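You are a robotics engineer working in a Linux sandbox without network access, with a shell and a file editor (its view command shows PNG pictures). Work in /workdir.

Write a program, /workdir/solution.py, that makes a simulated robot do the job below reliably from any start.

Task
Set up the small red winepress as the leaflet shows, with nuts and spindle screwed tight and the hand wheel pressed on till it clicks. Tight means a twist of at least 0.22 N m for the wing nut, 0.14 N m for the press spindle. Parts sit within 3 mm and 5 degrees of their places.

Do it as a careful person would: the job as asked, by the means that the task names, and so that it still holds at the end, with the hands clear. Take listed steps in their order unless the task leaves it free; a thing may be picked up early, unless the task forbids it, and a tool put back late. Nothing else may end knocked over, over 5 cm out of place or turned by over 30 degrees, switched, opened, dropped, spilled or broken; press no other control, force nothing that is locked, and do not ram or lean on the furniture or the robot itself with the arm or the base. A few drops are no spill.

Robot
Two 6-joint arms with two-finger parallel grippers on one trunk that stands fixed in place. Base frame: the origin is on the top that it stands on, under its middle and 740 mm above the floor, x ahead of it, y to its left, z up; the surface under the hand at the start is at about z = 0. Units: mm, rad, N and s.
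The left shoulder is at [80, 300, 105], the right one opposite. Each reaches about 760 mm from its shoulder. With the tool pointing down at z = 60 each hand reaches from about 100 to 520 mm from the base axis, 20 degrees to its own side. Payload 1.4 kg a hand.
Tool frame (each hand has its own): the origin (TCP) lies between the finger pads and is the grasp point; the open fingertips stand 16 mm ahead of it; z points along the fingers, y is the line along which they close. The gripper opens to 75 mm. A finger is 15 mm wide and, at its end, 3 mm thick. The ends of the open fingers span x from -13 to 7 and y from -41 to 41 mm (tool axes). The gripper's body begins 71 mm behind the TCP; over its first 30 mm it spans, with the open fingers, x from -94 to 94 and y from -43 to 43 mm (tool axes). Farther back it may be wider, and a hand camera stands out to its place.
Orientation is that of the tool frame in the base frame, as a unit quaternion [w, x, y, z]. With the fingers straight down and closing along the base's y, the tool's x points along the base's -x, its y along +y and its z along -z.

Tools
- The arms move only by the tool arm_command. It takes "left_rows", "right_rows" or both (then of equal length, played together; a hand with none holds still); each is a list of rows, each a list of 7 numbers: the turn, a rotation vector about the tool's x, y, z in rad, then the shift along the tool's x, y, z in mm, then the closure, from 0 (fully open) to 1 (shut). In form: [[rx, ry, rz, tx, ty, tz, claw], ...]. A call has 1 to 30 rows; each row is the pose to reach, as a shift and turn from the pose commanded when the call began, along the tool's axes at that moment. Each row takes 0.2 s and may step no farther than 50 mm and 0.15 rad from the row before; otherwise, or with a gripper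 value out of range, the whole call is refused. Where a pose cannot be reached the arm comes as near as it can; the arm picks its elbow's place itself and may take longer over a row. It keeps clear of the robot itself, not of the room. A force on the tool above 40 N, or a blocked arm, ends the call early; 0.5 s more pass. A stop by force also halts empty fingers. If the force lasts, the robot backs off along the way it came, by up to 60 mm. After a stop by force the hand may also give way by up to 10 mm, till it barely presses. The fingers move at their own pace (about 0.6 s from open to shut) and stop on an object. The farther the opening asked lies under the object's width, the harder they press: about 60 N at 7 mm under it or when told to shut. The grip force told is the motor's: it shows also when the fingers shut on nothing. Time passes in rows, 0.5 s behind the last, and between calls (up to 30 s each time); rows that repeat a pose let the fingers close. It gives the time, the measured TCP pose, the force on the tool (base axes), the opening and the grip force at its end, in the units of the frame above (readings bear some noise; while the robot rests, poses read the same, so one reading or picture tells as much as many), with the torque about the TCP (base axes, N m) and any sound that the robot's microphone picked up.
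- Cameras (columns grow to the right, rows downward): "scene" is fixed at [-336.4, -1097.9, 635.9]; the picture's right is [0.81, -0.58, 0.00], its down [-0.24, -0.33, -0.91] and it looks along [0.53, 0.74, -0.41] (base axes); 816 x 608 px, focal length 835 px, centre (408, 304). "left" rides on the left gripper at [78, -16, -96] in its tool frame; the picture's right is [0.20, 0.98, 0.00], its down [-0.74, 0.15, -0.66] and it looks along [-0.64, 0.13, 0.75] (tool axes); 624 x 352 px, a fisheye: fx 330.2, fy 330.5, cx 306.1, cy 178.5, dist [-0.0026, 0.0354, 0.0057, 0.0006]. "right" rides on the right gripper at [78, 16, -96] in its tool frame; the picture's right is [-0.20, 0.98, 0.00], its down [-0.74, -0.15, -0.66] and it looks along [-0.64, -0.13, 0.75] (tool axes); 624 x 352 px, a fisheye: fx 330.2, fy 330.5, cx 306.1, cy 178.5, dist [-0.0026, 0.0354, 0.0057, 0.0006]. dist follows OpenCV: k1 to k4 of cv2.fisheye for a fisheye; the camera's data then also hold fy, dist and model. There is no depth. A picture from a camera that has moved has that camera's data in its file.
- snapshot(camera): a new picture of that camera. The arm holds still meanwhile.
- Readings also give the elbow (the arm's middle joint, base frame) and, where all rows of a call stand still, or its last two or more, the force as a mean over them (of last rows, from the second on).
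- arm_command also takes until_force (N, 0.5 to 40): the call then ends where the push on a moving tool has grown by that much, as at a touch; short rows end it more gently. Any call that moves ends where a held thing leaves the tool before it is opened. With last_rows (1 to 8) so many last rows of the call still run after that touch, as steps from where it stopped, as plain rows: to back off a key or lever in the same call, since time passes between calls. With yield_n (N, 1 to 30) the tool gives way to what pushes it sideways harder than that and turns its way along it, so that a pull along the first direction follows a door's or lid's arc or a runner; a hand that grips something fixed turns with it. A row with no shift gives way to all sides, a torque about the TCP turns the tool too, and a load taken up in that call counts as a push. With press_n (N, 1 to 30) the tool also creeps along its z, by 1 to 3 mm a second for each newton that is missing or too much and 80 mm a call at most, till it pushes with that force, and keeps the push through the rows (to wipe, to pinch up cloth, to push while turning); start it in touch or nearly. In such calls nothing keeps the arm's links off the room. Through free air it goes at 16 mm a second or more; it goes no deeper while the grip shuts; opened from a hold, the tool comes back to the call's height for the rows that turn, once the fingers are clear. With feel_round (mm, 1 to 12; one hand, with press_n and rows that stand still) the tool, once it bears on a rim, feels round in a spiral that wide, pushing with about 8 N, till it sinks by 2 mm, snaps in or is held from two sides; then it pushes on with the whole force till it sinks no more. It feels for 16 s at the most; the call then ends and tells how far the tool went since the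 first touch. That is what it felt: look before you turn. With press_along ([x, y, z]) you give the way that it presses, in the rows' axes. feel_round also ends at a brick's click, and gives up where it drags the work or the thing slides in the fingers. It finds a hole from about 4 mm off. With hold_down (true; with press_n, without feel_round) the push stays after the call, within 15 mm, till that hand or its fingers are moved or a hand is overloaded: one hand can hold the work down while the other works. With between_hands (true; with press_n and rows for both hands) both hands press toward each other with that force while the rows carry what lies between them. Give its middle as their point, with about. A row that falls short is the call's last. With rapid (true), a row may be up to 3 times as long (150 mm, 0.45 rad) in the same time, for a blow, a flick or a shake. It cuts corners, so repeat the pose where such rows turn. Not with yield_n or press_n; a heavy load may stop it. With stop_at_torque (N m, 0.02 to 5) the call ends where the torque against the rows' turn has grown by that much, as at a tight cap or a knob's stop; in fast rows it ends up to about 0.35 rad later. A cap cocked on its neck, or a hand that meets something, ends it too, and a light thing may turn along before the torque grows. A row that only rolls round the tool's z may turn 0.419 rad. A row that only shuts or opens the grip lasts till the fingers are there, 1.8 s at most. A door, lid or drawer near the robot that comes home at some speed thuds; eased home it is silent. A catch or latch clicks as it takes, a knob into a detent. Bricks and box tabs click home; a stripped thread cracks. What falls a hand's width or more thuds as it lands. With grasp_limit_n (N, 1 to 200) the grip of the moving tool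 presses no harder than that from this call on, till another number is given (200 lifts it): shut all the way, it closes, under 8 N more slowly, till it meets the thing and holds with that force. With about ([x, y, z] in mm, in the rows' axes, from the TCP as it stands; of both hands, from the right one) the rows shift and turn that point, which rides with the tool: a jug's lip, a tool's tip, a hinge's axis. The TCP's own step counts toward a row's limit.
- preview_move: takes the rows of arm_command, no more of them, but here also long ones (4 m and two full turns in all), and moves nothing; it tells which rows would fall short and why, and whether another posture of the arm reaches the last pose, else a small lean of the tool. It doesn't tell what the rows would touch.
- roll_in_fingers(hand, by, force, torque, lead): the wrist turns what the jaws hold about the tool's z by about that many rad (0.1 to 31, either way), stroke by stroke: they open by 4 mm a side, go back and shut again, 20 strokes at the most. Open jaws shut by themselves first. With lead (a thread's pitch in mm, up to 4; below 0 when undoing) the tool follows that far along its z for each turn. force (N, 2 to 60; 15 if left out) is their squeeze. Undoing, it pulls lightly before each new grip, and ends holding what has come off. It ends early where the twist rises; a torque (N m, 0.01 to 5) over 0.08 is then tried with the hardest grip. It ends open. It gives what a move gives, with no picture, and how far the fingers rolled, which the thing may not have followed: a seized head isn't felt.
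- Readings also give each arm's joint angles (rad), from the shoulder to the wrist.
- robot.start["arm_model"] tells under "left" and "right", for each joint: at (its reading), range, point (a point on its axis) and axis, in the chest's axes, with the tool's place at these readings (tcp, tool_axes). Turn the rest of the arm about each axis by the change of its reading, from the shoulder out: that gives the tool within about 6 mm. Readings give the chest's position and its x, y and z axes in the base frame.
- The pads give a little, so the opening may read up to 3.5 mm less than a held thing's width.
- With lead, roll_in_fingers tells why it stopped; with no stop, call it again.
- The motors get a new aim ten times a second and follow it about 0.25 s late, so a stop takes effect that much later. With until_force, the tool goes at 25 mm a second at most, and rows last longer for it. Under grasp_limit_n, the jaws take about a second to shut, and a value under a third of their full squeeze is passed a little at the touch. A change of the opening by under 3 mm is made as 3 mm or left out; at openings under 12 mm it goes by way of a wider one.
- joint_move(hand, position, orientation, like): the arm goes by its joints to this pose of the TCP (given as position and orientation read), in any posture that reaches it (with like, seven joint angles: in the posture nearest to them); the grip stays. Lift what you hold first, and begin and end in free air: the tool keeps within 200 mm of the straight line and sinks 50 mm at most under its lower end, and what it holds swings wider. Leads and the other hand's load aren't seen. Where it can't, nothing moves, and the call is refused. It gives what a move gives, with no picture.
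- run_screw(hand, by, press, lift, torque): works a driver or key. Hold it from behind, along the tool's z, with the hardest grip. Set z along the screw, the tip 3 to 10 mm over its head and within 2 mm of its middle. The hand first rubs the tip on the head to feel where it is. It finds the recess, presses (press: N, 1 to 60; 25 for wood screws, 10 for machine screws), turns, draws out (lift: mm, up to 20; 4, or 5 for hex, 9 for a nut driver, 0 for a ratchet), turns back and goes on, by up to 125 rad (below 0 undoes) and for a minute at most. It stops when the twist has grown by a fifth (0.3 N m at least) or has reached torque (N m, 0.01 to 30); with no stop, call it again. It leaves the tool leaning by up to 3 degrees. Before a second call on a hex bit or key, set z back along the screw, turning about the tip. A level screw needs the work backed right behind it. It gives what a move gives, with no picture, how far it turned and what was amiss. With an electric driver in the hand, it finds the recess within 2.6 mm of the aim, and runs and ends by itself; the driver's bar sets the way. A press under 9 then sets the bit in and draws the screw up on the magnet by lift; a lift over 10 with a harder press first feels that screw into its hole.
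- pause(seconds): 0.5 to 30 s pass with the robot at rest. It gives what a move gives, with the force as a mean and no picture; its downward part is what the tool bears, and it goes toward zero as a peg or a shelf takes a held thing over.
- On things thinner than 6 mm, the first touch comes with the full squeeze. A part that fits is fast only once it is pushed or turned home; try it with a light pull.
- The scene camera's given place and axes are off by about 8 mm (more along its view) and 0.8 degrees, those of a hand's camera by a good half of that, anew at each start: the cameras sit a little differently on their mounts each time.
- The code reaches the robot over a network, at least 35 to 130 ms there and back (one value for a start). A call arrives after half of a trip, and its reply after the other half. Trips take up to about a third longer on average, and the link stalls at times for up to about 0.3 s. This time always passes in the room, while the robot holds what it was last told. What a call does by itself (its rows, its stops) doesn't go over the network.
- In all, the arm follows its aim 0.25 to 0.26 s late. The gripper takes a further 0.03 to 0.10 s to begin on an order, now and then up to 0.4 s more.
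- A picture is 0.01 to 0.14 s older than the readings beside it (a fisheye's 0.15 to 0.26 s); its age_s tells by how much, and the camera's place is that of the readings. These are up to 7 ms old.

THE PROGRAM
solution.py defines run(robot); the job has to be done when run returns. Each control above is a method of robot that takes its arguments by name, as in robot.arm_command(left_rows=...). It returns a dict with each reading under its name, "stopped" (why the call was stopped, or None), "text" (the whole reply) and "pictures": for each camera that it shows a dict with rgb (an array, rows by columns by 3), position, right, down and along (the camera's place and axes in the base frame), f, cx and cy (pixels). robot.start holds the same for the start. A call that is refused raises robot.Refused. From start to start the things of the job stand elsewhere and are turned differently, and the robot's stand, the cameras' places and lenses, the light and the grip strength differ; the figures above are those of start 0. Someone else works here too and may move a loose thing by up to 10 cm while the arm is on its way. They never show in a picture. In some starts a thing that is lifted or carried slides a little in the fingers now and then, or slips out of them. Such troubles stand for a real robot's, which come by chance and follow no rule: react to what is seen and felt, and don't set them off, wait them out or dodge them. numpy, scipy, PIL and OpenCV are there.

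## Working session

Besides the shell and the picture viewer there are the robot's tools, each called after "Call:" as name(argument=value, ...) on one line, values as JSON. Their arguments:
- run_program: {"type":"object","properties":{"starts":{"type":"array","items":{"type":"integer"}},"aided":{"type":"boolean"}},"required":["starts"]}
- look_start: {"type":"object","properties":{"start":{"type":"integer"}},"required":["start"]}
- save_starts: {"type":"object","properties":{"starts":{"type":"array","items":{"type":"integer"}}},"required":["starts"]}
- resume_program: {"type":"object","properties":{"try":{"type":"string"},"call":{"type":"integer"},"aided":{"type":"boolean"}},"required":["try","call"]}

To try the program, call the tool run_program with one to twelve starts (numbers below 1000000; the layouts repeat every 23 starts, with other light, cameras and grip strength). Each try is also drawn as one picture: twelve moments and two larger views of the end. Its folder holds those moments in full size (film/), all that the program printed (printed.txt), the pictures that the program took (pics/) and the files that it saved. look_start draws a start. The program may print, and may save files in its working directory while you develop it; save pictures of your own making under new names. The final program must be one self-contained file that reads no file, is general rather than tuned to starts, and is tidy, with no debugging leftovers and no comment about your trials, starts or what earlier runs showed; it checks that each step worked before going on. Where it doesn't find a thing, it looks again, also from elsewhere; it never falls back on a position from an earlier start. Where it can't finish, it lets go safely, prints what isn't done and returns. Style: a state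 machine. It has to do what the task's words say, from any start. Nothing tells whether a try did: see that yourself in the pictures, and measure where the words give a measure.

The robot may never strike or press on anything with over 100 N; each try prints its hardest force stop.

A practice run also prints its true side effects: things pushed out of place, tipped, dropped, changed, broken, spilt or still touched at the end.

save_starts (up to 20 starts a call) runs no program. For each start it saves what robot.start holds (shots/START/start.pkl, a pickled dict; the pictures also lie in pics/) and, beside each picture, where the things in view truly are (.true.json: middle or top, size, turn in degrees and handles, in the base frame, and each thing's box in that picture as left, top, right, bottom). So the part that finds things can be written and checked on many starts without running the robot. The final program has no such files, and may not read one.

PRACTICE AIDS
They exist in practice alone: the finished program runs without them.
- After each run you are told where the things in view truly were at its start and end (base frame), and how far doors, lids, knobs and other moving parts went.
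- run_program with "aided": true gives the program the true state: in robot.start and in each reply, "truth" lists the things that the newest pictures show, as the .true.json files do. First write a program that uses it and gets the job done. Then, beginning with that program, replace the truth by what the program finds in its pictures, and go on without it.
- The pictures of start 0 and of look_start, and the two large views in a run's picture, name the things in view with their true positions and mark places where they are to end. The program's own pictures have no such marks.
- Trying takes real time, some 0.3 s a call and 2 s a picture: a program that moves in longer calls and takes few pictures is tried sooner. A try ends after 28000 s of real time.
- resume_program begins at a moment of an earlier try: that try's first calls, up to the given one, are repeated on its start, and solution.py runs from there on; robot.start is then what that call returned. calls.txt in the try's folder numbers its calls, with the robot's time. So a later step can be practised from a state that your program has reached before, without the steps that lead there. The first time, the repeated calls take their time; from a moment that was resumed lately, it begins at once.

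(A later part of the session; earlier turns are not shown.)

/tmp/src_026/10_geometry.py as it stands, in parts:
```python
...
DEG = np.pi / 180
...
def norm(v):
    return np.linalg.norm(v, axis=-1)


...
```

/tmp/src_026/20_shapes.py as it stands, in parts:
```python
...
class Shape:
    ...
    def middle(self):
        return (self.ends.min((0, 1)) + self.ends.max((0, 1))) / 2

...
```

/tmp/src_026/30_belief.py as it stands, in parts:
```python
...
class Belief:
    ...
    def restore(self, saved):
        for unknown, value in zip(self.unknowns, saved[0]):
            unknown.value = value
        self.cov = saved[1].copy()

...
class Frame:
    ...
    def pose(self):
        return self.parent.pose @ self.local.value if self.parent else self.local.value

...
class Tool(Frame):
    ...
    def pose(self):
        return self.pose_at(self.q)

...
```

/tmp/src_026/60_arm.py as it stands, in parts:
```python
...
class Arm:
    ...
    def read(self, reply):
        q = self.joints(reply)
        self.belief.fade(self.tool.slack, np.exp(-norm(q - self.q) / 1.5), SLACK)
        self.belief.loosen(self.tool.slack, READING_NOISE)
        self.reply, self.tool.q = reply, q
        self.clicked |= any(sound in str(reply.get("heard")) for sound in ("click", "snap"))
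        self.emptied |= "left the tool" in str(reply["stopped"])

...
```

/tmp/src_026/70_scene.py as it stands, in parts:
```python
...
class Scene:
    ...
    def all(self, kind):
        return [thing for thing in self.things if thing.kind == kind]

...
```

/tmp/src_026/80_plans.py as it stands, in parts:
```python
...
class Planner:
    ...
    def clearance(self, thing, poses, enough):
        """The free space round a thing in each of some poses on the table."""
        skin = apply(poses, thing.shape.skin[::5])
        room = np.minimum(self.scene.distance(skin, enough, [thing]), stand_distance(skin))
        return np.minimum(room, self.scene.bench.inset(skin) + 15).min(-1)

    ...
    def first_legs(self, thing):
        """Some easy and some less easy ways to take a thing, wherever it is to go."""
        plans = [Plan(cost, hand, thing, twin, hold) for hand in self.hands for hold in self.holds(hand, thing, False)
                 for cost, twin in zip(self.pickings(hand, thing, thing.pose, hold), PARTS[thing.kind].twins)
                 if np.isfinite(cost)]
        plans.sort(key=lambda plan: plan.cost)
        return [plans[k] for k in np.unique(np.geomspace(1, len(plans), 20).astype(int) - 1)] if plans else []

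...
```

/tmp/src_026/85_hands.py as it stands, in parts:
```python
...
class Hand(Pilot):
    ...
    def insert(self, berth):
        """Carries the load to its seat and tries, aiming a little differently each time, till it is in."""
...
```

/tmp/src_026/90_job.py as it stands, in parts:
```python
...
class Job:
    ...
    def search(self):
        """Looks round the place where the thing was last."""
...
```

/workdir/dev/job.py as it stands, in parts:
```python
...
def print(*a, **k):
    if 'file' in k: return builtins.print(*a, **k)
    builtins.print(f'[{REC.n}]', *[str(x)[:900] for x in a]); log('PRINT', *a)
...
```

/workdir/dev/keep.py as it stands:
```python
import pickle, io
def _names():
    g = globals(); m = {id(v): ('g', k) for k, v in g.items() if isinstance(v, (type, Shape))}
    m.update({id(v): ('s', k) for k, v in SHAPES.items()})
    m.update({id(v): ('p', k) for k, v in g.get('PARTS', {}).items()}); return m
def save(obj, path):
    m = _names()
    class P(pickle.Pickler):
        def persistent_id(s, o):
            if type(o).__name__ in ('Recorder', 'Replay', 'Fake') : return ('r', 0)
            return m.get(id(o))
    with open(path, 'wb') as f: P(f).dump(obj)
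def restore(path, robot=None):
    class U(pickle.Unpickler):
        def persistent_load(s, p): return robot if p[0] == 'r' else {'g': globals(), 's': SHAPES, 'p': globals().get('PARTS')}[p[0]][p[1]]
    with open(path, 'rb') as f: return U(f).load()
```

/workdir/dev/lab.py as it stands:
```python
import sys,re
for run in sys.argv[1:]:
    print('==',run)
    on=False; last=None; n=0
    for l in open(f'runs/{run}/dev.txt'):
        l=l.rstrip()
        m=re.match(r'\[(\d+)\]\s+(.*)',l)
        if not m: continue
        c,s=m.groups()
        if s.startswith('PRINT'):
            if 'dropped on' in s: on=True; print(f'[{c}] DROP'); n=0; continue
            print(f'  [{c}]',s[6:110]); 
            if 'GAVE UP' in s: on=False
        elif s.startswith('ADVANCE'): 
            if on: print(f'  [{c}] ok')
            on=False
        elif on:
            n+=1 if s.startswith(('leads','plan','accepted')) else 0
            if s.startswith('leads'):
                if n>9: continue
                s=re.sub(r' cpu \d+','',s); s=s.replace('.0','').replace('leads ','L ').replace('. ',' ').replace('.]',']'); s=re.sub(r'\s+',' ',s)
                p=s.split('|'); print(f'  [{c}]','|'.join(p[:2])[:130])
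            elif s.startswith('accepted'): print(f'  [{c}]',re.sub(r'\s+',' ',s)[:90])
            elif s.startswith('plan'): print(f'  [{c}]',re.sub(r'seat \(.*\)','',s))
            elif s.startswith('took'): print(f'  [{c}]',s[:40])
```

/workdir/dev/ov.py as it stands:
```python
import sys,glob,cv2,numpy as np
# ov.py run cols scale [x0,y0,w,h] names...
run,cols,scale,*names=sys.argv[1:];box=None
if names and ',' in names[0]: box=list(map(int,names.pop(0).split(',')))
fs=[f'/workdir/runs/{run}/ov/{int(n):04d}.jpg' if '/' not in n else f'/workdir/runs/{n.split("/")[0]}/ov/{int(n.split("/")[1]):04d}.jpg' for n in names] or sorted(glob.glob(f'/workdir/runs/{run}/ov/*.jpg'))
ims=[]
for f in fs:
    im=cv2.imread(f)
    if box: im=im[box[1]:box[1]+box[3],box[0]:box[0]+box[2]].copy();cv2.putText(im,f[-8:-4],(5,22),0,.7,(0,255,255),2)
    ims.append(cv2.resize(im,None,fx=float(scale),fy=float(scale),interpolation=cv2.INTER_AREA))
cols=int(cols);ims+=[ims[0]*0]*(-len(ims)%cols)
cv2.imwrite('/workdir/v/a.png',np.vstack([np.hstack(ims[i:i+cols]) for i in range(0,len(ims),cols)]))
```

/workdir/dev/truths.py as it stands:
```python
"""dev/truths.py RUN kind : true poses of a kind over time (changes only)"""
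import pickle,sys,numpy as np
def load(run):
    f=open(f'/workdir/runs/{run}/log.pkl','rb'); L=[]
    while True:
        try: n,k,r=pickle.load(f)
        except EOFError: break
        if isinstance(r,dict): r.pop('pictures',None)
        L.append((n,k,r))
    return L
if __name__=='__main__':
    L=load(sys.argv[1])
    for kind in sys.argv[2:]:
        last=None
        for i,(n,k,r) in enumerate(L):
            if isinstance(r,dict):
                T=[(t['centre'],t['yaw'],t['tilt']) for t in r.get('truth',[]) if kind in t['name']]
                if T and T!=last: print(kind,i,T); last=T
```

```bash
cd /workdir; python3 dev/ov.py 026_start115 2 0.45 196 198 220 242; grep -n "leads nut\|accepted nut\|plan nut\|took\|PRINT\|ADVANCE nut" runs/026_start118/dev.txt | sed 's/seat (.*)//; s/  */ /g; s/^[0-9]*://' | grep -v "pics 5" | cut -c1-130 | sed -n 4,70p
```

```text
[109] plan nut right cost 2.6 w 37.6 pitch -60 spot False pinch z 15 to tilt False
[123] took True right open 36.7 w 37.6 pitch -60 grip 58.2
[124] PRINT INSERT: dropped on purpose
[136] leads nut pics 4 cpu 5 true [([379.0, -324.0, 7.0], 121)] | flat q0.53 [ 361. -328. 7.] t122
[145] accepted nut [ 361.54 -327.79 7.3 ] z axis [-0.84 -0.08 -0.53]
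[145] plan nut right cost 1.1 w 37.6 pitch -120 spot True pinch z 15 to tilt 122
[159] took True right open 37.0 w 37.6 pitch -120 grip 57.3
[178] leads nut pics 4 cpu 5 true [([157.0, 88.0, 8.0], 90)] | flat q0.53 [144. 89. 8.] t90
[185] accepted nut [144.21 89.48 8.34] z axis [-0.05 -1. 0. ]
[185] plan nut left cost 0.5 w 18 pitch -165 spot True pinch z 11 to tilt 90
[196] took True left open 12.5 w 18 pitch -165 grip 58.4
[215] leads nut pics 4 cpu 6 true [([470.0, 375.0, 8.0], 90)] | flat q0.66 [461. 373. 8.] t90 | free q0.26 [300. 261. 16.] t91
[223] accepted nut [461.11 373.45 8.34] z axis [ 0.47 -0.89 0. ]
[223] plan nut left cost 8.2 w 37.6 pitch 90 spot False pinch z 15 to tilt False
[232] took False left open 48.7 w 37.6 pitch 90 grip 0.0
[245] leads nut pics 4 cpu 5 true [([475.0, 374.0, 8.0], 90)] | flat q0.49 [467. 372. 8.] t90 | free q0.25 [292. 245. 9.] t148
[254] accepted nut [466.88 372.11 8.34] z axis [ 0.46 -0.89 0. ]
[254] plan nut left cost 0.6 w 18 pitch 20 spot True pinch z 11 to tilt 90
[264] took True left open 10.8 w 18 pitch 20 grip 58.0
[282] leads nut pics 4 cpu 6 true [([392.0, 345.0, 8.0], 90)] | flat q0.80 [383. 344. 8.] t90
[290] accepted nut [382.51 343.75 8.34] z axis [ 0.84 -0.55 0. ]
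[290] plan nut left cost 8.3 w 37.6 pitch 90 spot False pinch z 15 to tilt False
[300] took True left open 36.7 w 37.6 pitch 90 grip 57.5
[301] PRINT INSERT: dropped on purpose
[313] leads nut pics 4 cpu 5 true [([479.0, 165.0, 12.0], 65)] | free q0.62 [468. 163. 12.] t65
[322] accepted nut [467.6 162.5 12.27] z axis [-0.54 -0.73 0.42]
[322] plan nut right cost 0.6 w 18 pitch 20 spot True pinch z 11 to tilt 90
[334] took True right open 12.5 w 18 pitch 20 grip 58.0
[343] leads nut pics 0 cpu 0 true [([211.0, -322.0, 8.0], 90), ([213.0, -325.0, 9.0], 90)] | 
[400] leads nut pics 18 cpu 26 true [([211.0, -322.0, 8.0], 90)] | flat q0.54 [ 192. -323. 8.] t90 | free q0.40 [158. 169. 10.] t3
[407] accepted nut [ 191.88 -323.68 8.34] z axis [0.99 0.17 0. ]
[407] plan nut left cost 1.7 w 18 pitch -160 spot True pinch z 11 to tilt 90
[411] PRINT FETCH: the left arm stopped short: out of reach
[413] plan nut right cost 1.7 w 18 pitch -175 spot True pinch z 11 to tilt 90
[430] took True right open 14.2 w 18 pitch -175 grip 58.6
[448] leads nut pics 4 cpu 5 true [([195.0, 76.0, 8.0], 90)] | flat q0.63 [182. 77. 8.] t90
[456] accepted nut [182.05 77.1 8.34] z axis [-0.09 -1. 0. ]
[456] plan nut right cost 0.5 w 18 pitch 10 spot True pinch z 11 to tilt 90
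[473] took True right open 10.8 w 18 pitch 10 grip 57.8
[490] leads nut pics 4 cpu 5 true [([375.0, 136.0, 8.0], 90)] | flat q0.69 [363. 134. 8.] t90
[499] accepted nut [362.71 133.99 8.34] z axis [ 0.77 -0.64 0. ]
[499] plan nut left cost 8.3 w 37.6 pitch 90 spot False pinch z 15 to tilt False
[508] took False left open 48.7 w 37.6 pitch 90 grip 0.1
[519] leads nut pics 4 cpu 5 true [([376.0, 138.0, 8.0], 90)] | flat q0.73 [364. 136. 8.] t90 | free q0.27 [157. 200. 10.] t61
[529] accepted nut [364.39 136.12 8.34] z axis [ 0.78 -0.62 0. ]
[529] plan nut right cost 8.6 w 37.6 pitch 90 spot False pinch z 15 to tilt False
[540] took True right open 36.7 w 37.6 pitch 90 grip 57.5
[581] ADVANCE nut t 1574 real 2068 cpu 350
[581] PRINT The nut seems to be out of reach.
[593] leads nut pics 4 cpu 5 true [([479.0, 165.0, 12.0], 65)] | free q0.51 [468. 162. 12.] t64 | flat q0.28 [421. 89. 11.] t0 | f
[602] accepted nut [467.64 162.46 12.03] z axis [-0.55 -0.73 0.4 ]
[602] PRINT The nut seems to be out of reach.
[613] leads nut pics 4 cpu 5 true [([479.0, 165.0, 12.0], 65)] | flat q0.33 [420. -37. 11.] t0 | flat q0.30 [420. 5. 11.] t0 | fla
[686] leads nut pics 18 cpu 28 true [([479.0, 165.0, 12.0], 65)] | free q0.42 [159. 184. 11.] t102 | flat q0.33 [469. 165. 8.] t90
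[703] accepted nut [467.78 162.21 12.27] z axis [-0.55 -0.72 0.42]
[703] PRINT The nut seems to be out of reach.
[713] leads nut pics 4 cpu 4 true [([479.0, 165.0, 12.0], 65)] | free q0.30 [291. 69. 9.] t126 | free q0.61 [467. 162. 13.] t66
[731] accepted nut [467.68 162.31 12.33] z axis [-0.54 -0.73 0.41]
[731] PRINT The nut seems to be out of reach.
[741] leads nut pics 4 cpu 5 true [([479.0, 165.0, 12.0], 65)] | free q0.26 [543. 232. 10.] t80 | free q0.50 [468. 162. 12.] t64
[758] accepted nut [467.68 162.22 12.3 ] z axis [-0.56 -0.72 0.42]
[758] PRINT The nut seems to be out of reach.
[758] PRINT GAVE UP nut
[760] ADVANCE nut t 2077 real 2587 cpu 481
[770] took True right open 28.8 w 29 pitch 60 grip 58.3
[771] PRINT INSERT: dropped on purpose
[792] PRINT The spindle seems to be out of reach.
```

View /workdir/v/a.png

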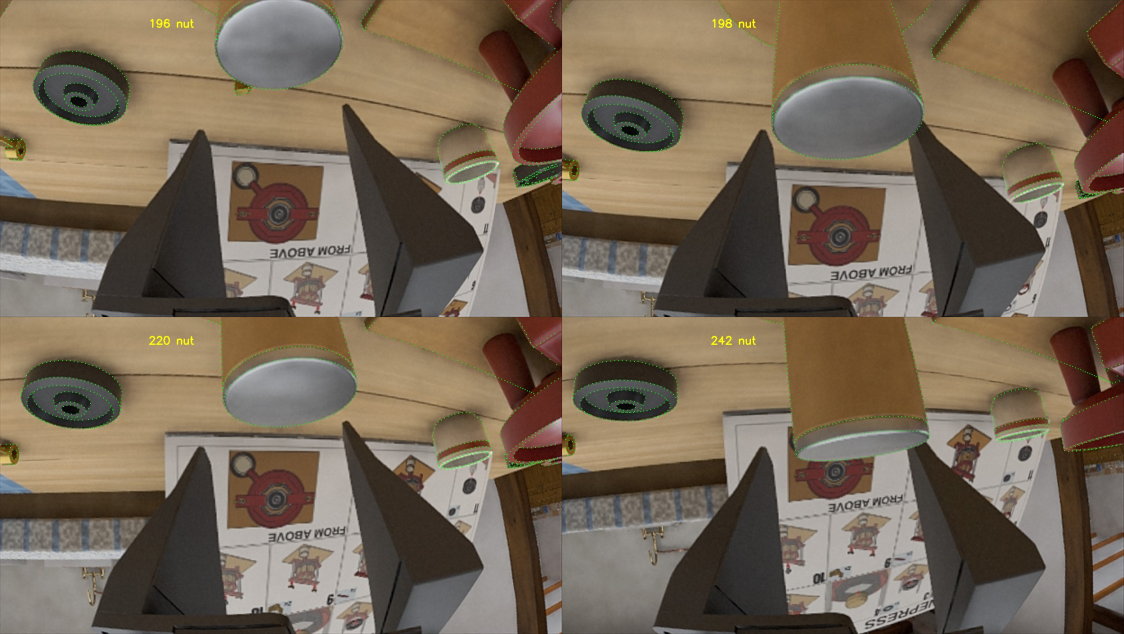

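```bash
cd /workdir; export OMP_NUM_THREADS=1 OPENBLAS_NUM_THREADS=1; cat > dev/n1.py <<'E'
# all takes of a kind with the readings round the closing
import sys,re,numpy as np; sys.path.insert(0,'/workdir/dev')
from truths import load
from scipy.spatial.transform import Rotation as R
np.set_printoptions(precision=1,suppress=True,linewidth=200)
for run in sys.argv[1:]:
    txt=open(f'/workdir/runs/{run}/dev.txt').read().split('\n'); L=None; acc=''
    for l in txt:
        if 'accepted nut' in l: acc=l
        if ' plan ' in l: plan=l
        if ' took ' in l and 'plan nut' in plan and acc and '10.9' not in acc:
            L=L or load(run); n=int(l[1:l.index(']')]); hand=l.split()[3]
            g=[i for i in range(n,n-8,-1) if L[i][1].get('grasp_limit_n') and L[i][1][hand+'_rows'][0][6]==1][0]
            r0,r=L[g-1][2],L[g][2]; w,x,y,z=r[hand+'_orientation']; M=R.from_quat([x,y,z,w]).as_matrix()
            tr=[t for i in range(g-4,g) for t in L[i][2].get('truth') or [] if 'nut' in t['name']]
            p=np.array(r0[hand+'_position']); t=min(tr,key=lambda t:np.linalg.norm(t['centre']-p)) if tr else None
            print(run[4:],n,l.split()[2],re.search(r'cost \S+ w \S+ pitch \S+',plan).group(0),'closed',r[hand+'_opening'],'F',np.array(r0[hand+'_force']),'yz %.2f'%M[2,1],'pitch %.0f'%np.degrees(np.arccos(-M[2,2])),'dz %.1f'%(r[hand+'_position'][2]-p[2]),t and (t['centre'][2],t['tilt']), acc.split('[')[2].split()[-3])
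E
python3 dev/n1.py $(cd runs; ls -d 022_start14 022_start22 02[456]_*) 2>&1 | cut -c1-170
```

```text
start115 339 True cost 7.5 w 37.6 pitch 100 closed 36.8 F [-0.1  0.7  2.6] yz 0.02 pitch 21 dz -0.1 (7.0, 121) ]
start115 374 True cost 8.2 w 37.6 pitch 90 closed 36.8 F [-0.2 -0.4  4.5] yz 0.37 pitch 22 dz -0.9 (8.0, 90) 8.34]
start117 154 True cost 0.6 w 18 pitch 175 closed 10.5 F [-0.2 -0.8 -0.8] yz 0.04 pitch 15 dz 1.8 (8.0, 90) 8.34]
start117 259 True cost 8.4 w 37.6 pitch 90 closed 36.7 F [ 0.9 -0.2  2.2] yz 0.37 pitch 22 dz -0.6 (8.0, 90) 8.34]
start117 295 True cost 7.6 w 37.6 pitch 110 closed 36.7 F [-0.8  0.8 -0.4] yz 0.04 pitch 12 dz -0.1 (7.0, 121) ]
start117 317 True cost 4.8 w 37.6 pitch -90 closed 36.7 F [-0.4  0.   0. ] yz 0.04 pitch 2 dz 0.0 (9.0, 90) ]
start117 353 True cost 7.9 w 37.6 pitch 100 closed 36.7 F [1.4 1.4 2.7] yz -0.01 pitch 25 dz 0.1 (7.0, 121) ]
start118 159 True cost 1.1 w 37.6 pitch -120 closed 37.0 F [-1.3  0.6  2.8] yz 0.00 pitch 6 dz 0.2 (7.0, 121) ]
start118 196 True cost 0.5 w 18 pitch -165 closed 12.5 F [ 0.3 -1.6 -0.1] yz -0.05 pitch 6 dz 0.2 (8.0, 90) 8.34]
start118 232 False cost 8.2 w 37.6 pitch 90 closed 2.9 F [ 0.3 -0.4  3. ] yz 0.42 pitch 25 dz 15.2 (8.0, 90) 8.34]
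start118 264 True cost 0.6 w 18 pitch 20 closed 10.8 F [0.  0.4 0.2] yz -0.02 pitch 2 dz 0.5 (8.0, 90) 8.34]
start118 300 True cost 8.3 w 37.6 pitch 90 closed 36.7 F [-0.8 -0.6  3. ] yz 0.35 pitch 20 dz -1.4 (8.0, 90) 8.34]
start118 334 True cost 0.6 w 18 pitch 20 closed 12.7 F [ 1.1 -0.5  2. ] yz -0.04 pitch 26 dz 1.0 (9.0, 90) 12.27]
start118 430 True cost 1.7 w 18 pitch -175 closed 14.2 F [ 0.4 -1.2  0.7] yz -0.07 pitch 13 dz 0.7 (8.0, 90) 8.34]
start118 473 True cost 0.5 w 18 pitch 10 closed 11.0 F [ 0.   0.6 -0.6] yz 0.12 pitch 11 dz 0.4 (8.0, 90) 8.34]
start118 508 False cost 8.3 w 37.6 pitch 90 closed 24.7 F [-1.1  0.1  3.3] yz 0.32 pitch 19 dz 0.1 (8.0, 90) 8.34]
start118 540 True cost 8.6 w 37.6 pitch 90 closed 36.7 F [-1.7 -2.1  3. ] yz 0.42 pitch 25 dz -0.8 (8.0, 90) 8.34]
start120 269 True cost 1.2 w 18 pitch 50 closed 10.4 F [ 0.   0.1 -0.2] yz 0.04 pitch 31 dz 3.9 (8.0, 90) 8.34]
start120 305 True cost 8.3 w 37.6 pitch 90 closed 36.6 F [-0.9  1.5  5.3] yz 0.34 pitch 20 dz -0.8 (8.0, 90) 8.34]
start121 204 True cost 8.7 w 37.6 pitch 90 closed 36.7 F [-0.8  0.1  5.5] yz -0.32 pitch 19 dz -0.9 None 8.34]
start121 242 True cost 8.5 w 37.6 pitch 90 closed 36.7 F [-0.9 -0.5  7.1] yz 0.35 pitch 21 dz -1.2 None 8.34]
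start123 157 True cost 3.2 w 37.6 pitch -50 closed 36.7 F [-0.3  0.2  1.3] yz -0.04 pitch 41 dz 0.0 (9.0, 90) 8.34]
start123 191 True cost 9.8 w 37.6 pitch 90 closed 36.7 F [ 0.2 -1.   3.9] yz -0.34 pitch 20 dz -1.2 (8.0, 90) ]
start123 216 True cost 7.9 w 37.6 pitch 100 closed 36.7 F [-0.4  0.   2.8] yz 0.03 pitch 21 dz 0.1 (7.0, 121) ]
```

```bash
cd /workdir; sed -n '/^\[374\]/,/^\[412\]/p' runs/026_start115/dev.txt | grep -v "^\[[0-9]*\] \(CHOOSE\|VERIFY\|SEARCH\|FETCH\)" | sed 's/seat (.*)//; s/  */ /g' | cut -c1-170;  sed -n '/^\[540\]/,/^\[581\]/p' runs/026_start118/dev.txt | grep "guided\|lined\|try_seat\|PRINT" | sed 's/  */ /g' | cut -c1-120
```

```text
[374] examine nut sup 1.10 moved (0.0 0.4 -0.5 | 0.3 0.1 -0.0) tool (-0.2 -1.0 0.1 | 0.1 0.0 0.2)
[374] took True left open 36.8 w 37.6 pitch 90 grip 60.0
[374] INSERT nut t 1010 real 1377 cpu 231
[376] examine nut sup 1.09 moved (0.1 0.3 -0.2 | 0.2 0.1 0.1) tool (-1.3 -1.2 -0.2 | 0.2 -0.2 -0.1)
[378] examine nut sup 1.04 moved (0.0 -0.2 0.1 | -0.2 -0.0 -0.1) tool (0.7 0.1 -0.2 | -0.0 0.1 -0.0)
[382] lined (0.4 -0.1 14.5 | 0.0 0.1 -0.1) want (0.0 0.0 15.0 | 0.0 0.0 0.0) F [-1.1 -0.1 0.1]
[383] guided (-9.9 -5.0 9.5 | 0.2 -0.9 -6.7) want (0.0 0.0 7.7 | 0.0 0.0 -4.0) F [-3.1 0.3 2.6] open 9.2
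[384] guided (-12.4 -5.3 11.2 | -0.2 -1.4 -16.0) want (-9.9 -5.0 7.0 | 0.0 0.0 -15.0) F [-1.7 2.6 1.5] open 8.8
[384] try_seat False [0. 0.]
[388] examine nut sup 0.10 moved (-0.0 0.0 -0.0 | 0.0 -0.0 -0.0) tool (0.5 -2.0 0.1 | 0.4 0.1 -0.1)
[388] PRINT INSERT: the nut has turned in the fingers
[388] RECOVER nut t 1056 real 1438 cpu 237
[389] PRINT STOPPED 389 arm_command stopped in row 4 (left hand): the held thing left the tool; the commanded pose is now the measured one
[389] reply {'stopped in row 4 (left hand)': 'the held thing left the tool; the commanded pose is now the measured one'}
[389] PRINT RECOVER: the left arm stopped short: stopped in row 4 (left hand): the held thing left the tool; the commanded pose is now the measured one
[389] RECOVER nut t 1059 real 1442 cpu 237
[391] let go
[403] leads nut pics 4 cpu 5 true [([353.0, -20.0, 198.0], 0)] | 
[403] SWEEP nut t 1093 real 1479 cpu 244
[460] leads nut pics 18 cpu 24 true [([353.0, -20.0, 198.0], 0)] | free q0.47 [347. -19. 199.] t1
[468] leads nut pics 5 cpu 6 true [([353.0, -20.0, 198.0], 0)] | free q0.30 [347. -19. 199.] t1
[468] NOT_FOUND nut t 1258 real 1659 cpu 284
[477] leads nut pics 4 cpu 5 true [([353.0, -20.0, 198.0], 0)] | flat q0.27 [208. 133. 11.] t0
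[486] leads nut pics 5 cpu 2 true [([353.0, -20.0, 198.0], 0)] | 
[486] SWEEP nut t 1314 real 1718 cpu 296
[543] leads nut pics 18 cpu 30 true [([353.0, -20.0, 198.0], 0)] | free q0.46 [347. -19. 199.] t1
[551] leads nut pics 5 cpu 6 true [([353.0, -20.0, 198.0], 0)] | free q0.34 [347. -19. 199.] t0
[551] NOT_FOUND nut t 1481 real 1926 cpu 342
[551] PRINT GAVE UP nut
[555] ADVANCE nut t 1498 real 1934 cpu 342
[555] plan spindle right cost 2.4 w 29 pitch 80 spot False pinch z 56 to tilt False
[558] examine spindle sup 0.84 moved (-0.2 -0.0 0.4 | 0.0 -0.0 -0.0) tool (-0.4 0.1 0.5 | 0.0 -0.1 0.0)
[560] examine spindle sup 0.73 moved (-0.1 -0.0 0.1 | 0.0 0.1 0.0) tool (0.1 -0.2 -0.2 | 0.1 -0.0 -0.0)
[566] examine spindle sup 0.79 moved (-0.0 0.3 -0.5 | 0.3 -0.0 -0.1) tool (-0.8 -0.1 0.5 | 0.1 -0.0 -0.3)
[566] took True right open 29.0 w 29 pitch 80 grip 60.3
[566] INSERT spindle t 1518 real 1954 cpu 346
[567] PRINT INSERT: dropped on purpose
[567] RECOVER spindle t 1522 real 1958 cpu 346
[569] let go
[580] leads spindle pics 4 cpu 4 true [] | flat q0.80 [ 348. -390. 12.] t83 | free q0.26 [ 545. -298. 35.] t142
[587] leads spindle pics 5 cpu 6 true [] | flat q0.73 [ 348. -390. 12.] t83
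[587] accepted spindle [ 347.89 -389.92 11.53] z axis [0.97 0.2 0.12]
[587] plan spindle right cost 0.5 w 13.5 pitch 95 spot True pinch z 8 to tilt 83
[590] examine spindle sup 0.80 moved (-0.1 -0.1 -0.1 | -0.2 0.1 0.0) tool (1.1 -0.7 -0.1 | 0.1 0.2 0.1)
[592] examine spindle sup 0.97 moved (-0.1 -0.2 -0.1 | 0.0 -0.0 -0.0) tool (-0.6 1.0 -0.3 | -0.1 -0.1 -0.2)
[601] examine spindle sup 1.03 moved (0.1 1.2 0.2 | 0.1 -0.3 -0.0) tool (0.9 -0.7 0.4 | 0.1 0.2 0.1)
[601] took True right open 12.4 w 13.5 pitch 95 grip 60.6
[601] SET_DOWN spindle t 1615 real 2055 cpu 366
[604] examine spindle sup 1.15 moved (-0.0 0.3 -0.4 | 0.2 0.1 -0.1) tool (0.6 0.5 0.2 | -0.1 0.1 0.1)
[606] guided (12.1 -4.8 0.6 | -1.0 -2.7 0.0) want (0.0 0.0 -1.0 | 0.0 0.0 0.0) F [-1.4 -0.3 -0.3] open 12.4
[608] let go
[620] leads spindle pics 4 cpu 4 true [([200.0, 25.0, 12.0], 83)] | flat q0.80 [193. 26. 12.] t83
[630] leads spindle pics 5 cpu 4 true [([200.0, 25.0, 12.0], 83)] | flat q0.78 [193. 26. 12.] t83
[630] accepted spindle [193.33 26.15 11.53] z axis [0.34 0.93 0.12]
[630] plan spindle left cost 2.2 w 29 pitch 55 spot False pinch z 56 to tilt False
[633] examine spindle sup 1.03 moved (-1.0 0.0 -0.1 | -0.0 0.5 0.1) tool (-0.2 0.9 0.6 | -0.2 -0.0 -0.0)
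[635] examine spindle sup 1.00 moved (0.6 0.0 -0.1 | -0.0 -0.3 -0.0) tool (-0.5 -0.3 -0.2 | 0.0 -0.1 -0.1)
[641] examine spindle sup 1.02 moved (0.5 -0.2 -0.1 | 0.0 -0.4 -0.1) tool (-0.3 0.0 0.1 | -0.0 -0.0 0.0)
[641] took True left open 28.8 w 29 pitch 55 grip 59.9
[641] INSERT spindle t 1726 real 2171 cpu 388
[642] reply {'heard': 'thud'}
[642] PRINT INSERT: dropped on purpose
[642] RECOVER spindle t 1730 real 2175 cpu 388
[644] let go
[655] leads spindle pics 4 cpu 4 true [] | free q0.79 [ 214. -102. 17.] t74
[662] leads spindle pics 5 cpu 6 true [] | free q0.77 [ 215. -102. 17.] t75
[662] accepted spindle [ 214.54 -102.28 17.1 ] z axis [ 0.81 -0.52 0.26]
[662] plan spindle left cost 4.2 w 29 pitch 105 spot False pinch z 56 to tilt False
[666] examine spindle sup 0.99 moved (-0.4 -0.8 0.3 | -1.3 0.6 0.5) tool (0.4 -1.2 -0.9 | 0.2 -0.0 0.2)
[668] examine spindle sup 0.84 moved (-0.5 -0.6 -0.4 | -0.1 0.2 0.0) tool (-0.8 0.2 -0.3 | -0.1 -0.2 -0.1)
[676] PRINT STOPPED 676 arm_command stopped in row 6 (left hand): the held thing left the tool; the commanded pose is now the measured one
[676] reply {'stopped in row 6 (left hand)': 'the held thing left the tool; the commanded pose is now the measured one'}
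[676] PRINT FETCH: the left arm stopped short: stopped in row 6 (left hand): the held thing left the tool; the commanded pose is now the measured one
[676] RECOVER spindle t 1826 real 2265 cpu 405
[678] let go
[690] leads spindle pics 4 cpu 5 true [([216.0, -104.0, 16.0], 75)] | free q0.70 [ 211. -105. 17.] t75
[698] leads spindle pics 5 cpu 7 true [([216.0, -104.0, 16.0], 75)] | free q0.67 [ 210. -105. 17.] t75
[698] accepted spindle [ 210.43 -105. 17.12] z axis [ 0.8 -0.55 0.25]
[698] plan spindle right cost 3.5 w 29 pitch 95 spot False pinch z 56 to tilt False
[701] examine spindle sup 0.89 moved (-0.0 0.1 0.6 | 0.9 -0.3 -0.6) tool (1.3 0.2 0.1 | -0.1 0.3 -0.0)
[703] examine spindle sup 0.77 moved (-0.0 0.3 -0.1 | 0.2 0.0 -0.1) tool (-0.0 -0.5 0.0 | 0.0 -0.0 -0.1)
[710] examine spindle sup 0.90 moved (-0.5 0.1 -0.6 | 0.0 0.3 -0.2) tool (-0.4 -0.6 0.6 | 0.1 -0.1 0.1)
[710] took True right open 29.2 w 29 pitch 95 grip 60.6
[710] INSERT spindle t 1912 real 2360 cpu 427
[712] examine spindle sup 1.12 moved (0.2 0.2 -0.2 | -0.1 -0.2 -0.1) tool (1.5 0.7 -0.3 | -0.1 0.2 0.1)
[714] examine spindle sup 1.15 moved (0.0 0.1 -0.0 | 0.0 0.0 -0.1) tool (-0.1 -0.2 -0.0 | 0.1 -0.0 0.1)
[718] lined (-0.6 0.4 15.2 | 0.6 0.5 -0.1) want (0.0 0.0 20.8 | 0.0 0.0 0.0) F [ 0.6 -0.3 -2.7]
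[719] guided (0.4 -1.1 15.2 | -0.5 -0.0 -3.9) want (0.0 0.0 12.3 | 0.0 0.0 -4.0) F [-0.1 1.2 0.6] open 29.0
[720] guided (0.9 -1.8 15.3 | -0.5 0.1 -15.0) want (0.4 -1.1 11.3 | 0.0 0.0 -15.0) F [-0.1 -1.7 0.1] open 29.0
[720] try_seat True [0. 0.]
[722] let go
[722] CHECK spindle t 1952 real 2422 cpu 431
[724] examine spindle sup 1.18 moved (-0.1 2.6 -0.8 | 0.3 0.2 -0.2) tool (0.2 -0.2 -0.0 | 0.0 0.0 0.0)
[724] sits (-0.0 0.0 14.5 | -0.0 0.0 -15.4) ([354.0, -111.0, 215.0], -150.0, 0)
[724] ADVANCE spindle t 1954 real 2425 cpu 431
[724] plan wheel right cost 2.2 w 58 pitch 35 spot False pinch z 8 to tilt False
[727] examine wheel sup 1.12 moved (-0.1 -0.2 0.0 | 0.0 -0.0 0.1) tool (-0.6 0.8 0.1 | -0.1 -0.1 -0.1)
[729] examine wheel sup 1.06 moved (0.0 -0.4 0.0 | 0.0 0.0 -0.0) tool (-0.0 0.1 -0.2 | -0.0 0.0 -0.0)
[738] examine wheel sup 1.02 moved (0.0 0.3 0.2 | 0.1 0.3 0.1) tool (-0.4 0.0 -0.2 | 0.0 -0.1 -0.0)
[738] took True right open 55.4 w 58 pitch 35 grip 60.0
[738] INSERT wheel t 1989 real 2450 cpu 434
[739] reply {'heard': 'thud'}
[739] PRINT INSERT: dropped on purpose
[739] RECOVER wheel t 1992 real 2453 cpu 434
[741] let go
[751] leads wheel pics 4 cpu 5 true [] | flat q0.94 [ 498. -286. 7.] t0
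[759] leads wheel pics 5 cpu 6 true [] | flat q0.91 [ 498. -286. 7.] t0
[759] accepted wheel [ 497.87 -285.9 7. ] z axis [0. 0. 1.]
[759] plan wheel right cost 2.2 w 58 pitch 35 spot False pinch z 8 to tilt False
[762] examine wheel sup 1.11 moved (-0.6 0.4 0.0 | -0.0 0.0 -0.6) tool (0.2 -0.5 0.6 | 0.1 0.0 -0.1)
[764] examine wheel sup 0.96 moved (-0.1 -0.2 -0.0 | -0.0 -0.0 -0.4) tool (-0.8 -0.1 -0.6 | 0.1 -0.1 -0.1)
[771] examine wheel sup 0.96 moved (0.0 0.4 0.9 | 0.3 -0.1 -0.0) tool (0.0 1.1 0.8 | -0.1 0.1 -0.1)
[771] took True right open 55.4 w 58 pitch 35 grip 59.9
[771] INSERT wheel t 2070 real 2527 cpu 452
[772] reply {'heard': 'thud'}
[772] PRINT INSERT: dropped on purpose
[772] RECOVER wheel t 2074 real 2530 cpu 452
[774] let go
[784] leads wheel pics 4 cpu 6 true [] | flat q0.96 [ 448. -215. 7.] t0
[792] leads wheel pics 5 cpu 7 true [] | flat q0.97 [ 448. -215. 7.] t0
[792] accepted wheel [ 447.82 -215.43 7. ] z axis [0. 0. 1.]
[792] plan wheel right cost 3.6 w 58 pitch 30 spot False pinch z 8 to tilt False
[796] examine wheel sup 1.12 moved (-0.6 -0.3 0.0 | -0.0 0.0 0.1) tool (0.8 -0.4 0.5 | -0.0 0.1 0.1)
[798] examine wheel sup 1.08 moved (-0.0 0.1 -0.0 | 0.0 0.0 -0.1) tool (-0.8 -0.5 -0.7 | 0.0 -0.2 -0.0)
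[803] examine wheel sup 0.95 moved (0.0 -0.1 1.1 | -0.1 -0.2 -0.0) tool (0.6 0.9 1.0 | -0.1 0.1 -0.1)
[803] took True right open 56.0 w 58 pitch 30 grip 60.1
[803] INSERT wheel t 2152 real 2611 cpu 473
[804] PRINT INSERT: dropped on purpose
[804] RECOVER wheel t 2156 real 2614 cpu 473
[806] let go
[817] leads wheel pics 4 cpu 5 true [] | free q1.20 [ 481. -232. 6.] t180 | free q0.27 [ 553. -239. 37.] t113
[826] leads wheel pics 5 cpu 5 true [] | flat q1.06 [ 481. -232. 7.] t0
[826] accepted wheel [ 481.45 -231.73 7. ] z axis [0. 0. 1.]
[826] plan wheel right cost 2.2 w 58 pitch 35 spot False pinch z 8 to tilt False
[829] examine wheel sup 1.07 moved (-0.2 0.0 0.0 | -0.0 0.0 0.2) tool (-1.5 0.5 0.8 | -0.1 -0.0 -0.4)
[831] examine wheel sup 1.05 moved (-0.2 -0.1 0.0 | -0.0 0.0 0.1) tool (-0.6 -0.4 -1.0 | 0.1 -0.0 0.0)
[837] examine wheel sup 0.99 moved (0.0 -0.7 1.5 | 0.1 -0.0 0.0) tool (1.3 -0.7 0.5 | 0.1 0.0 0.0)
[837] took True right open 56.0 w 58 pitch 35 grip 60.3
[837] INSERT wheel t 2231 real 2685 cpu 490
[839] examine wheel sup 1.04 moved (0.1 0.3 0.1 | 0.0 -0.0 0.1) tool (0.2 0.1 0.5 | -0.0 0.1 0.1)
[841] examine wheel sup 0.99 moved (-0.0 0.0 0.0 | -0.0 -0.0 -0.1) tool (0.2 -0.2 0.1 | 0.0 0.0 0.0)
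[845] lined (0.4 -0.8 16.4 | 0.3 0.0 0.0) want (0.0 0.0 16.5 | 0.0 0.0 0.0) F [ 0.6 -0.1 -0.3]
[846] guided (-0.4 1.1 1.7 | 1.2 0.7 -3.8) want (0.0 0.0 7.8 | 0.0 0.0 -4.0) F [ 0.3 -0.4 -1.1] open 55.6
[847] guided (-0.4 1.2 1.1 | 0.2 0.2 -0.4) want (-0.4 1.1 2.0 | 0.0 0.0 0.0) F [ 0.3 -0.4 1.2] open 55.6
[847] try_seat True [0. 0.]
[849] let go
[849] CHECK wheel t 2271 real 2733 cpu 494
[851] examine wheel sup 1.11 moved (-0.2 -1.6 0.5 | -0.2 -0.0 0.1) tool (-0.6 -0.0 -0.6 | 0.0 -0.2 -0.1)
[851] sits (0.0 -0.0 1.5 | 0.0 -0.0 -0.4) None
[851] ADVANCE wheel t 2274 real 2737 cpu 495
[851] FINISH None t 2274 real 2737 cpu 495
[854] PRINT left []
[854] PRINT calls 854 t 2280 real 2740 cpu 495
[548] lined (0.5 -2.0 13.3 | -0.2 0.1 -1.3) want (0.0 0.0 15.0 | 0.0 0.0 0.0) F [-0.5 -0.2 0. ]
[549] guided (0.4 -2.0 10.7 | 0.7 -0.5 -5.1) want (0.0 0.0 7.7 | 0.0 0.0 -4.0) F [ 0. -1. 1.3] open 36.7
[549] try_seat False [0. 0.]
[557] lined (-0.1 -3.0 15.7 | -0.0 -0.2 -1.3) want (-0.6 0.5 15.5 | 0.0 0.0 0.0) F [-1.2 -0.2 0.6]
[558] guided (-0.2 -2.0 10.9 | 0.7 -0.2 -5.0) want (-0.6 0.5 7.7 | 0.0 0.0 -4.0) F [0.2 0.1 1.5] open 36.7
[558] try_seat False [-0.59 0.54]
[566] lined (0.8 -3.2 16.1 | 0.2 -0.0 -0.9) want (0.1 -1.1 15.5 | 0.0 0.0 0.0) F [ 0. -1. -0.9]
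[567] guided (0.6 -2.0 11.0 | 0.8 -0.4 -4.5) want (0.1 -1.1 7.7 | 0.0 0.0 -4.0) F [-0.2 -0.2 0.5] open 36.7
[567] try_seat False [ 0.1 -1.13]
[575] lined (1.2 0.3 16.3 | -0.1 -0.1 -0.3) want (0.8 1.1 15.9 | 0.0 0.0 0.0) F [0.2 0.3 0.2]
[576] guided (1.1 0.5 8.5 | -0.0 -0.0 -4.2) want (0.8 1.1 7.7 | 0.0 0.0 -4.0) F [-0.6 -0.5 1.4] open 36.7
[577] guided (2.6 -1.5 8.0 | -0.4 0.3 -15.3) want (1.1 0.5 7.0 | 0.0 0.0 -15.0) F [-8. -1.6 2.8] open 36.7
[577] try_seat True [0.84 1.1 ]
```

```bash
cd /workdir; python3 dev/lab.py 026_start115 026_start117 026_start121 026_start123 | grep -v "pics 5" | awk '/^==/{print} /spindle|wheel/{on=1} /^==/{on=0} on' | cut -c1-125
```

```text
== 026_start115
  [580] L spindle pics 4 true [] | flat q0.80 [ 348 -390 12] t83 
  [587] accepted spindle [ 347.89 -389.92 11.53] z axis [0.97 0.2 0.12]
  [587] plan spindle right cost 0.5 w 13.5 pitch 95 spot True  pinch z 8 to tilt 83
  [601] took True right open 12.4 w 13.5 pitch 9
  [620] L spindle pics 4 true [([200, 25, 12], 83)] | flat q0.80 [193 26 12] t83
  [630] accepted spindle [193.33 26.15 11.53] z axis [0.34 0.93 0.12]
  [630] plan spindle left cost 2.2 w 29 pitch 55 spot False  pinch z 56 to tilt False
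  [641] took True left open 28.8 w 29 pitch 55 g
[642] DROP
  [655] L spindle pics 4 true [] | free q0.79 [ 214 -102 17] t74
  [662] accepted spindle [ 214.54 -102.28 17.1 ] z axis [ 0.81 -0.52 0.26]
  [662] plan spindle left cost 4.2 w 29 pitch 105 spot False  pinch z 56 to tilt False
  [676] STOPPED 676 arm_command stopped in row 6 (left hand): the held thing left the tool; the commanded pose i
  [676] FETCH: the left arm stopped short: stopped in row 6 (left hand): the held thing left the tool; the comma
  [690] L spindle pics 4 true [([216, -104, 16], 75)] | free q0.70 [ 211 -105 17] t75
  [698] accepted spindle [ 210.43 -105. 17.12] z axis [ 0.8 -0.55 0.25]
  [698] plan spindle right cost 3.5 w 29 pitch 95 spot False  pinch z 56 to tilt False
  [710] took True right open 29.2 w 29 pitch 95 
  [724] ok
[739] DROP
  [751] L wheel pics 4 true [] | flat q0.94 [ 498 -286 7] t0
  [759] accepted wheel [ 497.87 -285.9 7. ] z axis [0. 0. 1.]
  [759] plan wheel right cost 2.2 w 58 pitch 35 spot False  pinch z 8 to tilt False
  [771] took True right open 55.4 w 58 pitch 35 
[772] DROP
  [784] L wheel pics 4 true [] | flat q0.96 [ 448 -215 7] t0
  [792] accepted wheel [ 447.82 -215.43 7. ] z axis [0. 0. 1.]
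  [792] plan wheel right cost 3.6 w 58 pitch 30 spot False  pinch z 8 to tilt False
  [803] took True right open 56.0 w 58 pitch 30 
[804] DROP
  [817] L wheel pics 4 true [] | free q1.20 [ 481 -232 6] t180 
  [826] accepted wheel [ 481.45 -231.73 7. ] z axis [0. 0. 1.]
  [826] plan wheel right cost 2.2 w 58 pitch 35 spot False  pinch z 8 to tilt False
  [837] took True right open 56.0 w 58 pitch 35 
  [851] ok
  [854] left []
  [854] calls 854 t 2280 real 2740 cpu 495
== 026_start117
  [538] L spindle pics 4 true [] | flat q0.77 [ 265 -167 12] t83
  [547] accepted spindle [ 265.51 -166.81 11.53] z axis [0.08 0.99 0.12]
  [547] plan spindle right cost 1.9 w 29 pitch 65 spot False  pinch z 56 to tilt False
  [560] took True right open 29.2 w 29 pitch 65 
  [561] STOPPED 561 arm_command stopped in row 6 (right hand): the held thing left the tool; the commanded pose 
[561] DROP
  [575] L spindle pics 4 true [] | flat q0.69 [402 -90 12] t83 
  [583] accepted spindle [401.47 -90.3 11.53] z axis [-0.74 0.66 0.12]
  [583] plan spindle right cost 1.5 w 13.5 pitch -95 spot True  pinch z 8 to tilt 83
  [593] took True right open 12.6 w 13.5 pitch -
  [614] L spindle pics 4 true [([267, -103, 12], 83)] | flat q0.83 [ 271 -106 12] t83
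  [622] accepted spindle [ 271.38 -106.35 11.53] z axis [ 0.65 -0.75 0.12]
  [622] plan spindle right cost 1.8 w 29 pitch 65 spot False  pinch z 56 to tilt False
  [632] took True right open 28.9 w 29 pitch 65 
  [644] ok
  [660] STOPPED 660 arm_command stopped in row 5 (left hand): the held thing left the tool; the commanded pose i
[660] DROP
  [672] L wheel pics 4 true [] | free q18 [378 48 6] t179 
  [681] accepted wheel [378.08 47.72 6.55] z axis [-0.03 0.01 1. ]
  [681] plan wheel left cost 2.8 w 58 pitch 30 spot False  pinch z 8 to tilt False
  [691] took True left open 56.1 w 58 pitch 30 g
[692] DROP
  [704] L wheel pics 4 true [] | free q0.93 [380 38 7] t180 
  [713] accepted wheel [379.97 38.19 6.1 ] z axis [-0.02 0.02 1. ]
  [713] plan wheel left cost 4.5 w 58 pitch 30 spot False  pinch z 8 to tilt False
  [723] took True left open 56.4 w 58 pitch 30 g
[724] DROP
  [736] L wheel pics 4 true [] | free q1.14 [392 40 6] t179 
  [744] accepted wheel [391.74 40.13 6.4 ] z axis [-0.01 0.02 1. ]
  [744] plan wheel left cost 3.7 w 58 pitch 30 spot False  pinch z 8 to tilt False
  [754] took True left open 55.4 w 58 pitch 30 g
  [768] ok
  [771] left []
  [771] calls 771 t 2002 real 2415 cpu 418
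== 026_start121
  [362] L spindle pics 4 true [] | flat q0.50 [ 371 -435 12] t83
  [370] accepted spindle [ 371.77 -435.66 11.53] z axis [ 0.99 -0.09 0.12]
  [370] plan spindle right cost 1.0 w 13.5 pitch 105 spot True  pinch z 8 to tilt 83
  [382] took True right open 12.6 w 13.5 pitch 1
  [401] L spindle pics 4 true [] | flat q0.90 [160 -42 12] t83
  [408] accepted spindle [160.45 -42.1 11.53] z axis [0.77 0.62 0.12]
  [408] plan spindle left cost 1.7 w 29 pitch 55 spot False  pinch z 56 to tilt False
  [420] took True left open 28.8 w 29 pitch 55 g
[421] DROP
  [434] L spindle pics 4 true [] | free q0.75 [ 201 -134 13] t91
  [443] accepted spindle [ 200.31 -133.72 13.66] z axis [-0.97 0.24 -0.02]
  [443] plan spindle right cost 2.2 w 29 pitch 75 spot False  pinch z 56 to tilt False
  [458] took True right open 29.1 w 29 pitch 75 
  [473] ok
[488] DROP
  [500] L wheel pics 4 true [] | free q1.11 [ 501 -371 6] t180 
  [509] accepted wheel [ 501.24 -370.9 7. ] z axis [0. 0. 1.]
  [509] plan wheel right cost 2.2 w 58 pitch 35 spot False  pinch z 8 to tilt False
  [523] took True right open 56.3 w 58 pitch 35 
[524] DROP
  [537] L wheel pics 4 true [] | free q1.10 [ 554 -426 7] t180
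  [546] accepted wheel [ 553.3 -426.13 7. ] z axis [0. 0. 1.]
  [546] plan wheel right cost 2.2 w 58 pitch 30 spot False  pinch z 8 to tilt False
  [556] took True right open 56.3 w 58 pitch 30 
[557] DROP
  [570] L wheel pics 4 true [] | free q16 [ 524 -363 6] t180
  [579] accepted wheel [ 524.54 -363.21 7. ] z axis [0. 0. 1.]
  [579] plan wheel right cost 2.2 w 58 pitch 35 spot False  pinch z 8 to tilt False
  [588] STOPPED 588 arm_command stopped in row 7 (right hand): the held thing left the tool; the commanded pose 
  [588] FETCH: the right arm stopped short: stopped in row 7 (right hand): the held thing left the tool; the com
  [603] L wheel pics 4 true [] | flat q0.98 [ 521 -363 7] t0
  [612] accepted wheel [ 521.46 -363.34 7. ] z axis [0. 0. 1.]
  [612] plan wheel right cost 2.2 w 58 pitch 30 spot False  pinch z 8 to tilt False
  [622] took True right open 56.6 w 58 pitch 30 
  [636] ok
  [639] left []
  [639] calls 639 t 1757 real 2272 cpu 438
== 026_start123
  [294] L spindle pics 4 true [] | flat q0.74 [ 502 -174 12] t83 
  [303] accepted spindle [ 502.05 -173.86 11.53] z axis [0.78 0.62 0.12]
  [303] plan spindle right cost 0.9 w 13.5 pitch 115 spot True  pinch z 8 to tilt 83
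  [315] took True right open 12.2 w 13.5 pitch 1
  [327] L spindle pics 0 true [] |
  [383] L spindle pics 18 true [] | flat q0.85 [200 223 12] t83 
  [384] accepted spindle [200.16 222.53 11.53] z axis [0.21 0.97 0.12]
  [384] plan spindle left cost 1.7 w 29 pitch 55 spot False  pinch z 56 to tilt False
  [394] took True left open 28.8 w 29 pitch 55 g
[395] DROP
  [409] L spindle pics 4 true [] | flat q0.89 [285 398 12] t83
  [418] accepted spindle [284.97 397.64 11.53] z axis [-0.4 -0.91 0.12]
  [418] plan spindle left cost 4.1 w 29 pitch 60 spot False  pinch z 56 to tilt False
  [428] took True left open 29.2 w 29 pitch 60 g
  [442] ok
[458] DROP
  [470] L wheel pics 4 true [] | free q1.10 [ 324 -432 7] t180 
  [478] accepted wheel [ 324.22 -432.03 7. ] z axis [0. 0. 1.]
  [478] plan wheel right cost 2.2 w 58 pitch 35 spot False  pinch z 8 to tilt False
  [493] took True right open 56.9 w 58 pitch 35 
[494] DROP
  [506] L wheel pics 4 true [] | free q0.76 [ 331 -411 7] t180 
  [514] accepted wheel [ 330.48 -411.53 7. ] z axis [0. 0. 1.]
  [514] plan wheel right cost 2.3 w 58 pitch 35 spot False  pinch z 8 to tilt False
  [528] took True right open 56.2 w 58 pitch 35 
[529] DROP
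  [543] L wheel pics 4 true [] | free q0.85 [ 354 -387 25] t135 
  [551] accepted wheel [ 353.41 -386.76 25.31] z axis [-0.7 0.05 0.71]
  [551] plan wheel right cost 4.6 w 58 pitch -50 spot False  pinch z 8 to tilt False
  [563] took True right open 57.2 w 58 pitch -50
  [578] ok
  [581] left []
  [581] calls 581 t 1546 real 1938 cpu 303
```

```bash
cd /workdir; export OMP_NUM_THREADS=1 OPENBLAS_NUM_THREADS=1; grep -n "accepted nut\|out of reach" runs/026_start121/dev.txt | cut -c1-120; ls runs/026_start121/ck | tr '\n' ' '; cat > dev/m2.py <<'E'
exec(open('/workdir/dev/load.py').read())
job=restore(f'/workdir/runs/{sys.argv[1]}/ck/{int(sys.argv[2]):04d}.pkl')[0]; sc=job.scene; kind=sys.argv[3]
th=[t for t in sc.all(kind) if not t.seated and t.known][0]
print(th.middle, th.pose[:3,2], [(t.kind, t.middle.round()) for t in sc.things if t.known and norm(t.middle-th.middle)<200], 'room', job.planner.clearance(th, th.pose[None], 30))
print([(l.hand.arm.hand[0], l.hold.width, round(l.hold.pitch/DEG), round(l.cost,1)) for l in job.planner.first_legs(th)])
E

```

```text
63:[167]  accepted nut [ 354.24 -458.8    11.37] z axis [ 0.01  0.02 -1.  ]
71:[194]  accepted nut [ 111.6  -474.17    8.34] z axis [-0.72 -0.7   0.  ]
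87:[228]  accepted nut [ 133.9  -507.92    8.34] z axis [-0.25 -0.97  0.  ]
109:[256] PRINT The nut seems to be out of reach.
114:[276]  accepted nut [ 354.47 -458.73   11.37] z axis [ 0.01  0.02 -1.  ]
117:[276] PRINT The nut seems to be out of reach.
122:[296]  accepted nut [ 354.21 -459.05   11.4 ] z axis [-0. -0. -1.]
125:[296] PRINT The nut seems to be out of reach.
130:[315]  accepted nut [ 354.38 -458.86   11.45] z axis [-0.    0.01 -1.  ]
133:[315] PRINT The nut seems to be out of reach.
138:[336]  accepted nut [ 354.28 -458.83   11.42] z axis [ 0.01  0.   -1.  ]
141:[336] PRINT The nut seems to be out of reach.
0046.pkl 0070.pkl 0106.pkl 0129.pkl 0167.pkl 0194.pkl 0228.pkl 0256.pkl 0276.pkl 0296.pkl 0315.pkl 0336.pkl 0338.pkl 0370.pkl 0408.pkl 0443.pkl 0473.pkl 0509.pkl 0546.pkl 0579.pkl 0612.pkl 0636.pkl 
```

```bash
cd /workdir; export OMP_NUM_THREADS=1 OPENBLAS_NUM_THREADS=1; timeout 200 python3 dev/m2.py 026_start121 276 nut; timeout 200 python3 dev/m2.py 026_start118 602 nut;  timeout 200 python3 dev/m2.py 026_start118 792 spindle; sed -n 63,70p runs/026_start121/dev.txt | cut -c1-200
```

```text
[ 354.47 -458.73   11.37] [ 0.01  0.02 -1.  ] [('nut', array([ 354., -459.,   11.])), ('spindle', array([ 299., -388.,   12.])), ('plunger', array([ 410., -370.,   33.])), ('block', array([ 389., -465.,   17.]))] room [0.54]
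[('r', 37.6, -170, np.float64(2.3)), ('r', 37.6, -165, np.float64(2.8)), ('r', 37.6, -175, np.float64(3.3)), ('r', 37.6, -160, np.float64(3.7))]
[467.64 162.46  12.03] [-0.55 -0.73  0.4 ] [('ring', array([473., 186.,  11.])), ('nut', array([468., 162.,  12.]))] room [2.74]
[]
[ 466.91 -194.69   11.53] [ 0.02 -0.99  0.12] [('spindle', array([ 467., -195.,   12.])), ('wheel', array([ 420., -135.,    7.])), ('plunger', array([ 298., -297.,   33.])), ('leaflet', array([ 559., -102.,  145.]))] room [-1.32]
[]
[167]  accepted nut [ 354.24 -458.8    11.37] z axis [ 0.01  0.02 -1.  ]
[167] CHOOSE nut t 447 real 620 cpu 103
[167] DRAG nut t 447 real 634 cpu 109
[170]  examine nut sup 0.89 moved (-0.5 0.0 -0.1 | -0.0 -0.2 -0.0) tool (0.9 0.2 0.1 | 0.1 0.4 0.0)
[175] SEARCH nut t 492 real 696 cpu 119
[186]  leads nut pics 4 cpu 2 true [([121.0, -400.0, 9.0], 90), ([256.0, -534.0, 23.0], 90), ([255.0, -534.0, 9.0], 90)] | flat q0.56 [ 111. -475.    8.] t90
[186] VERIFY nut t 520 real 724 cpu 123
[194]  leads nut pics 5 cpu 2 true [([121.0, -400.0, 9.0], 90), ([256.0, -534.0, 23.0], 90), ([255.0, -534.0, 9.0], 90)] | flat q0.50 [ 112. -474.    8.] t90
```

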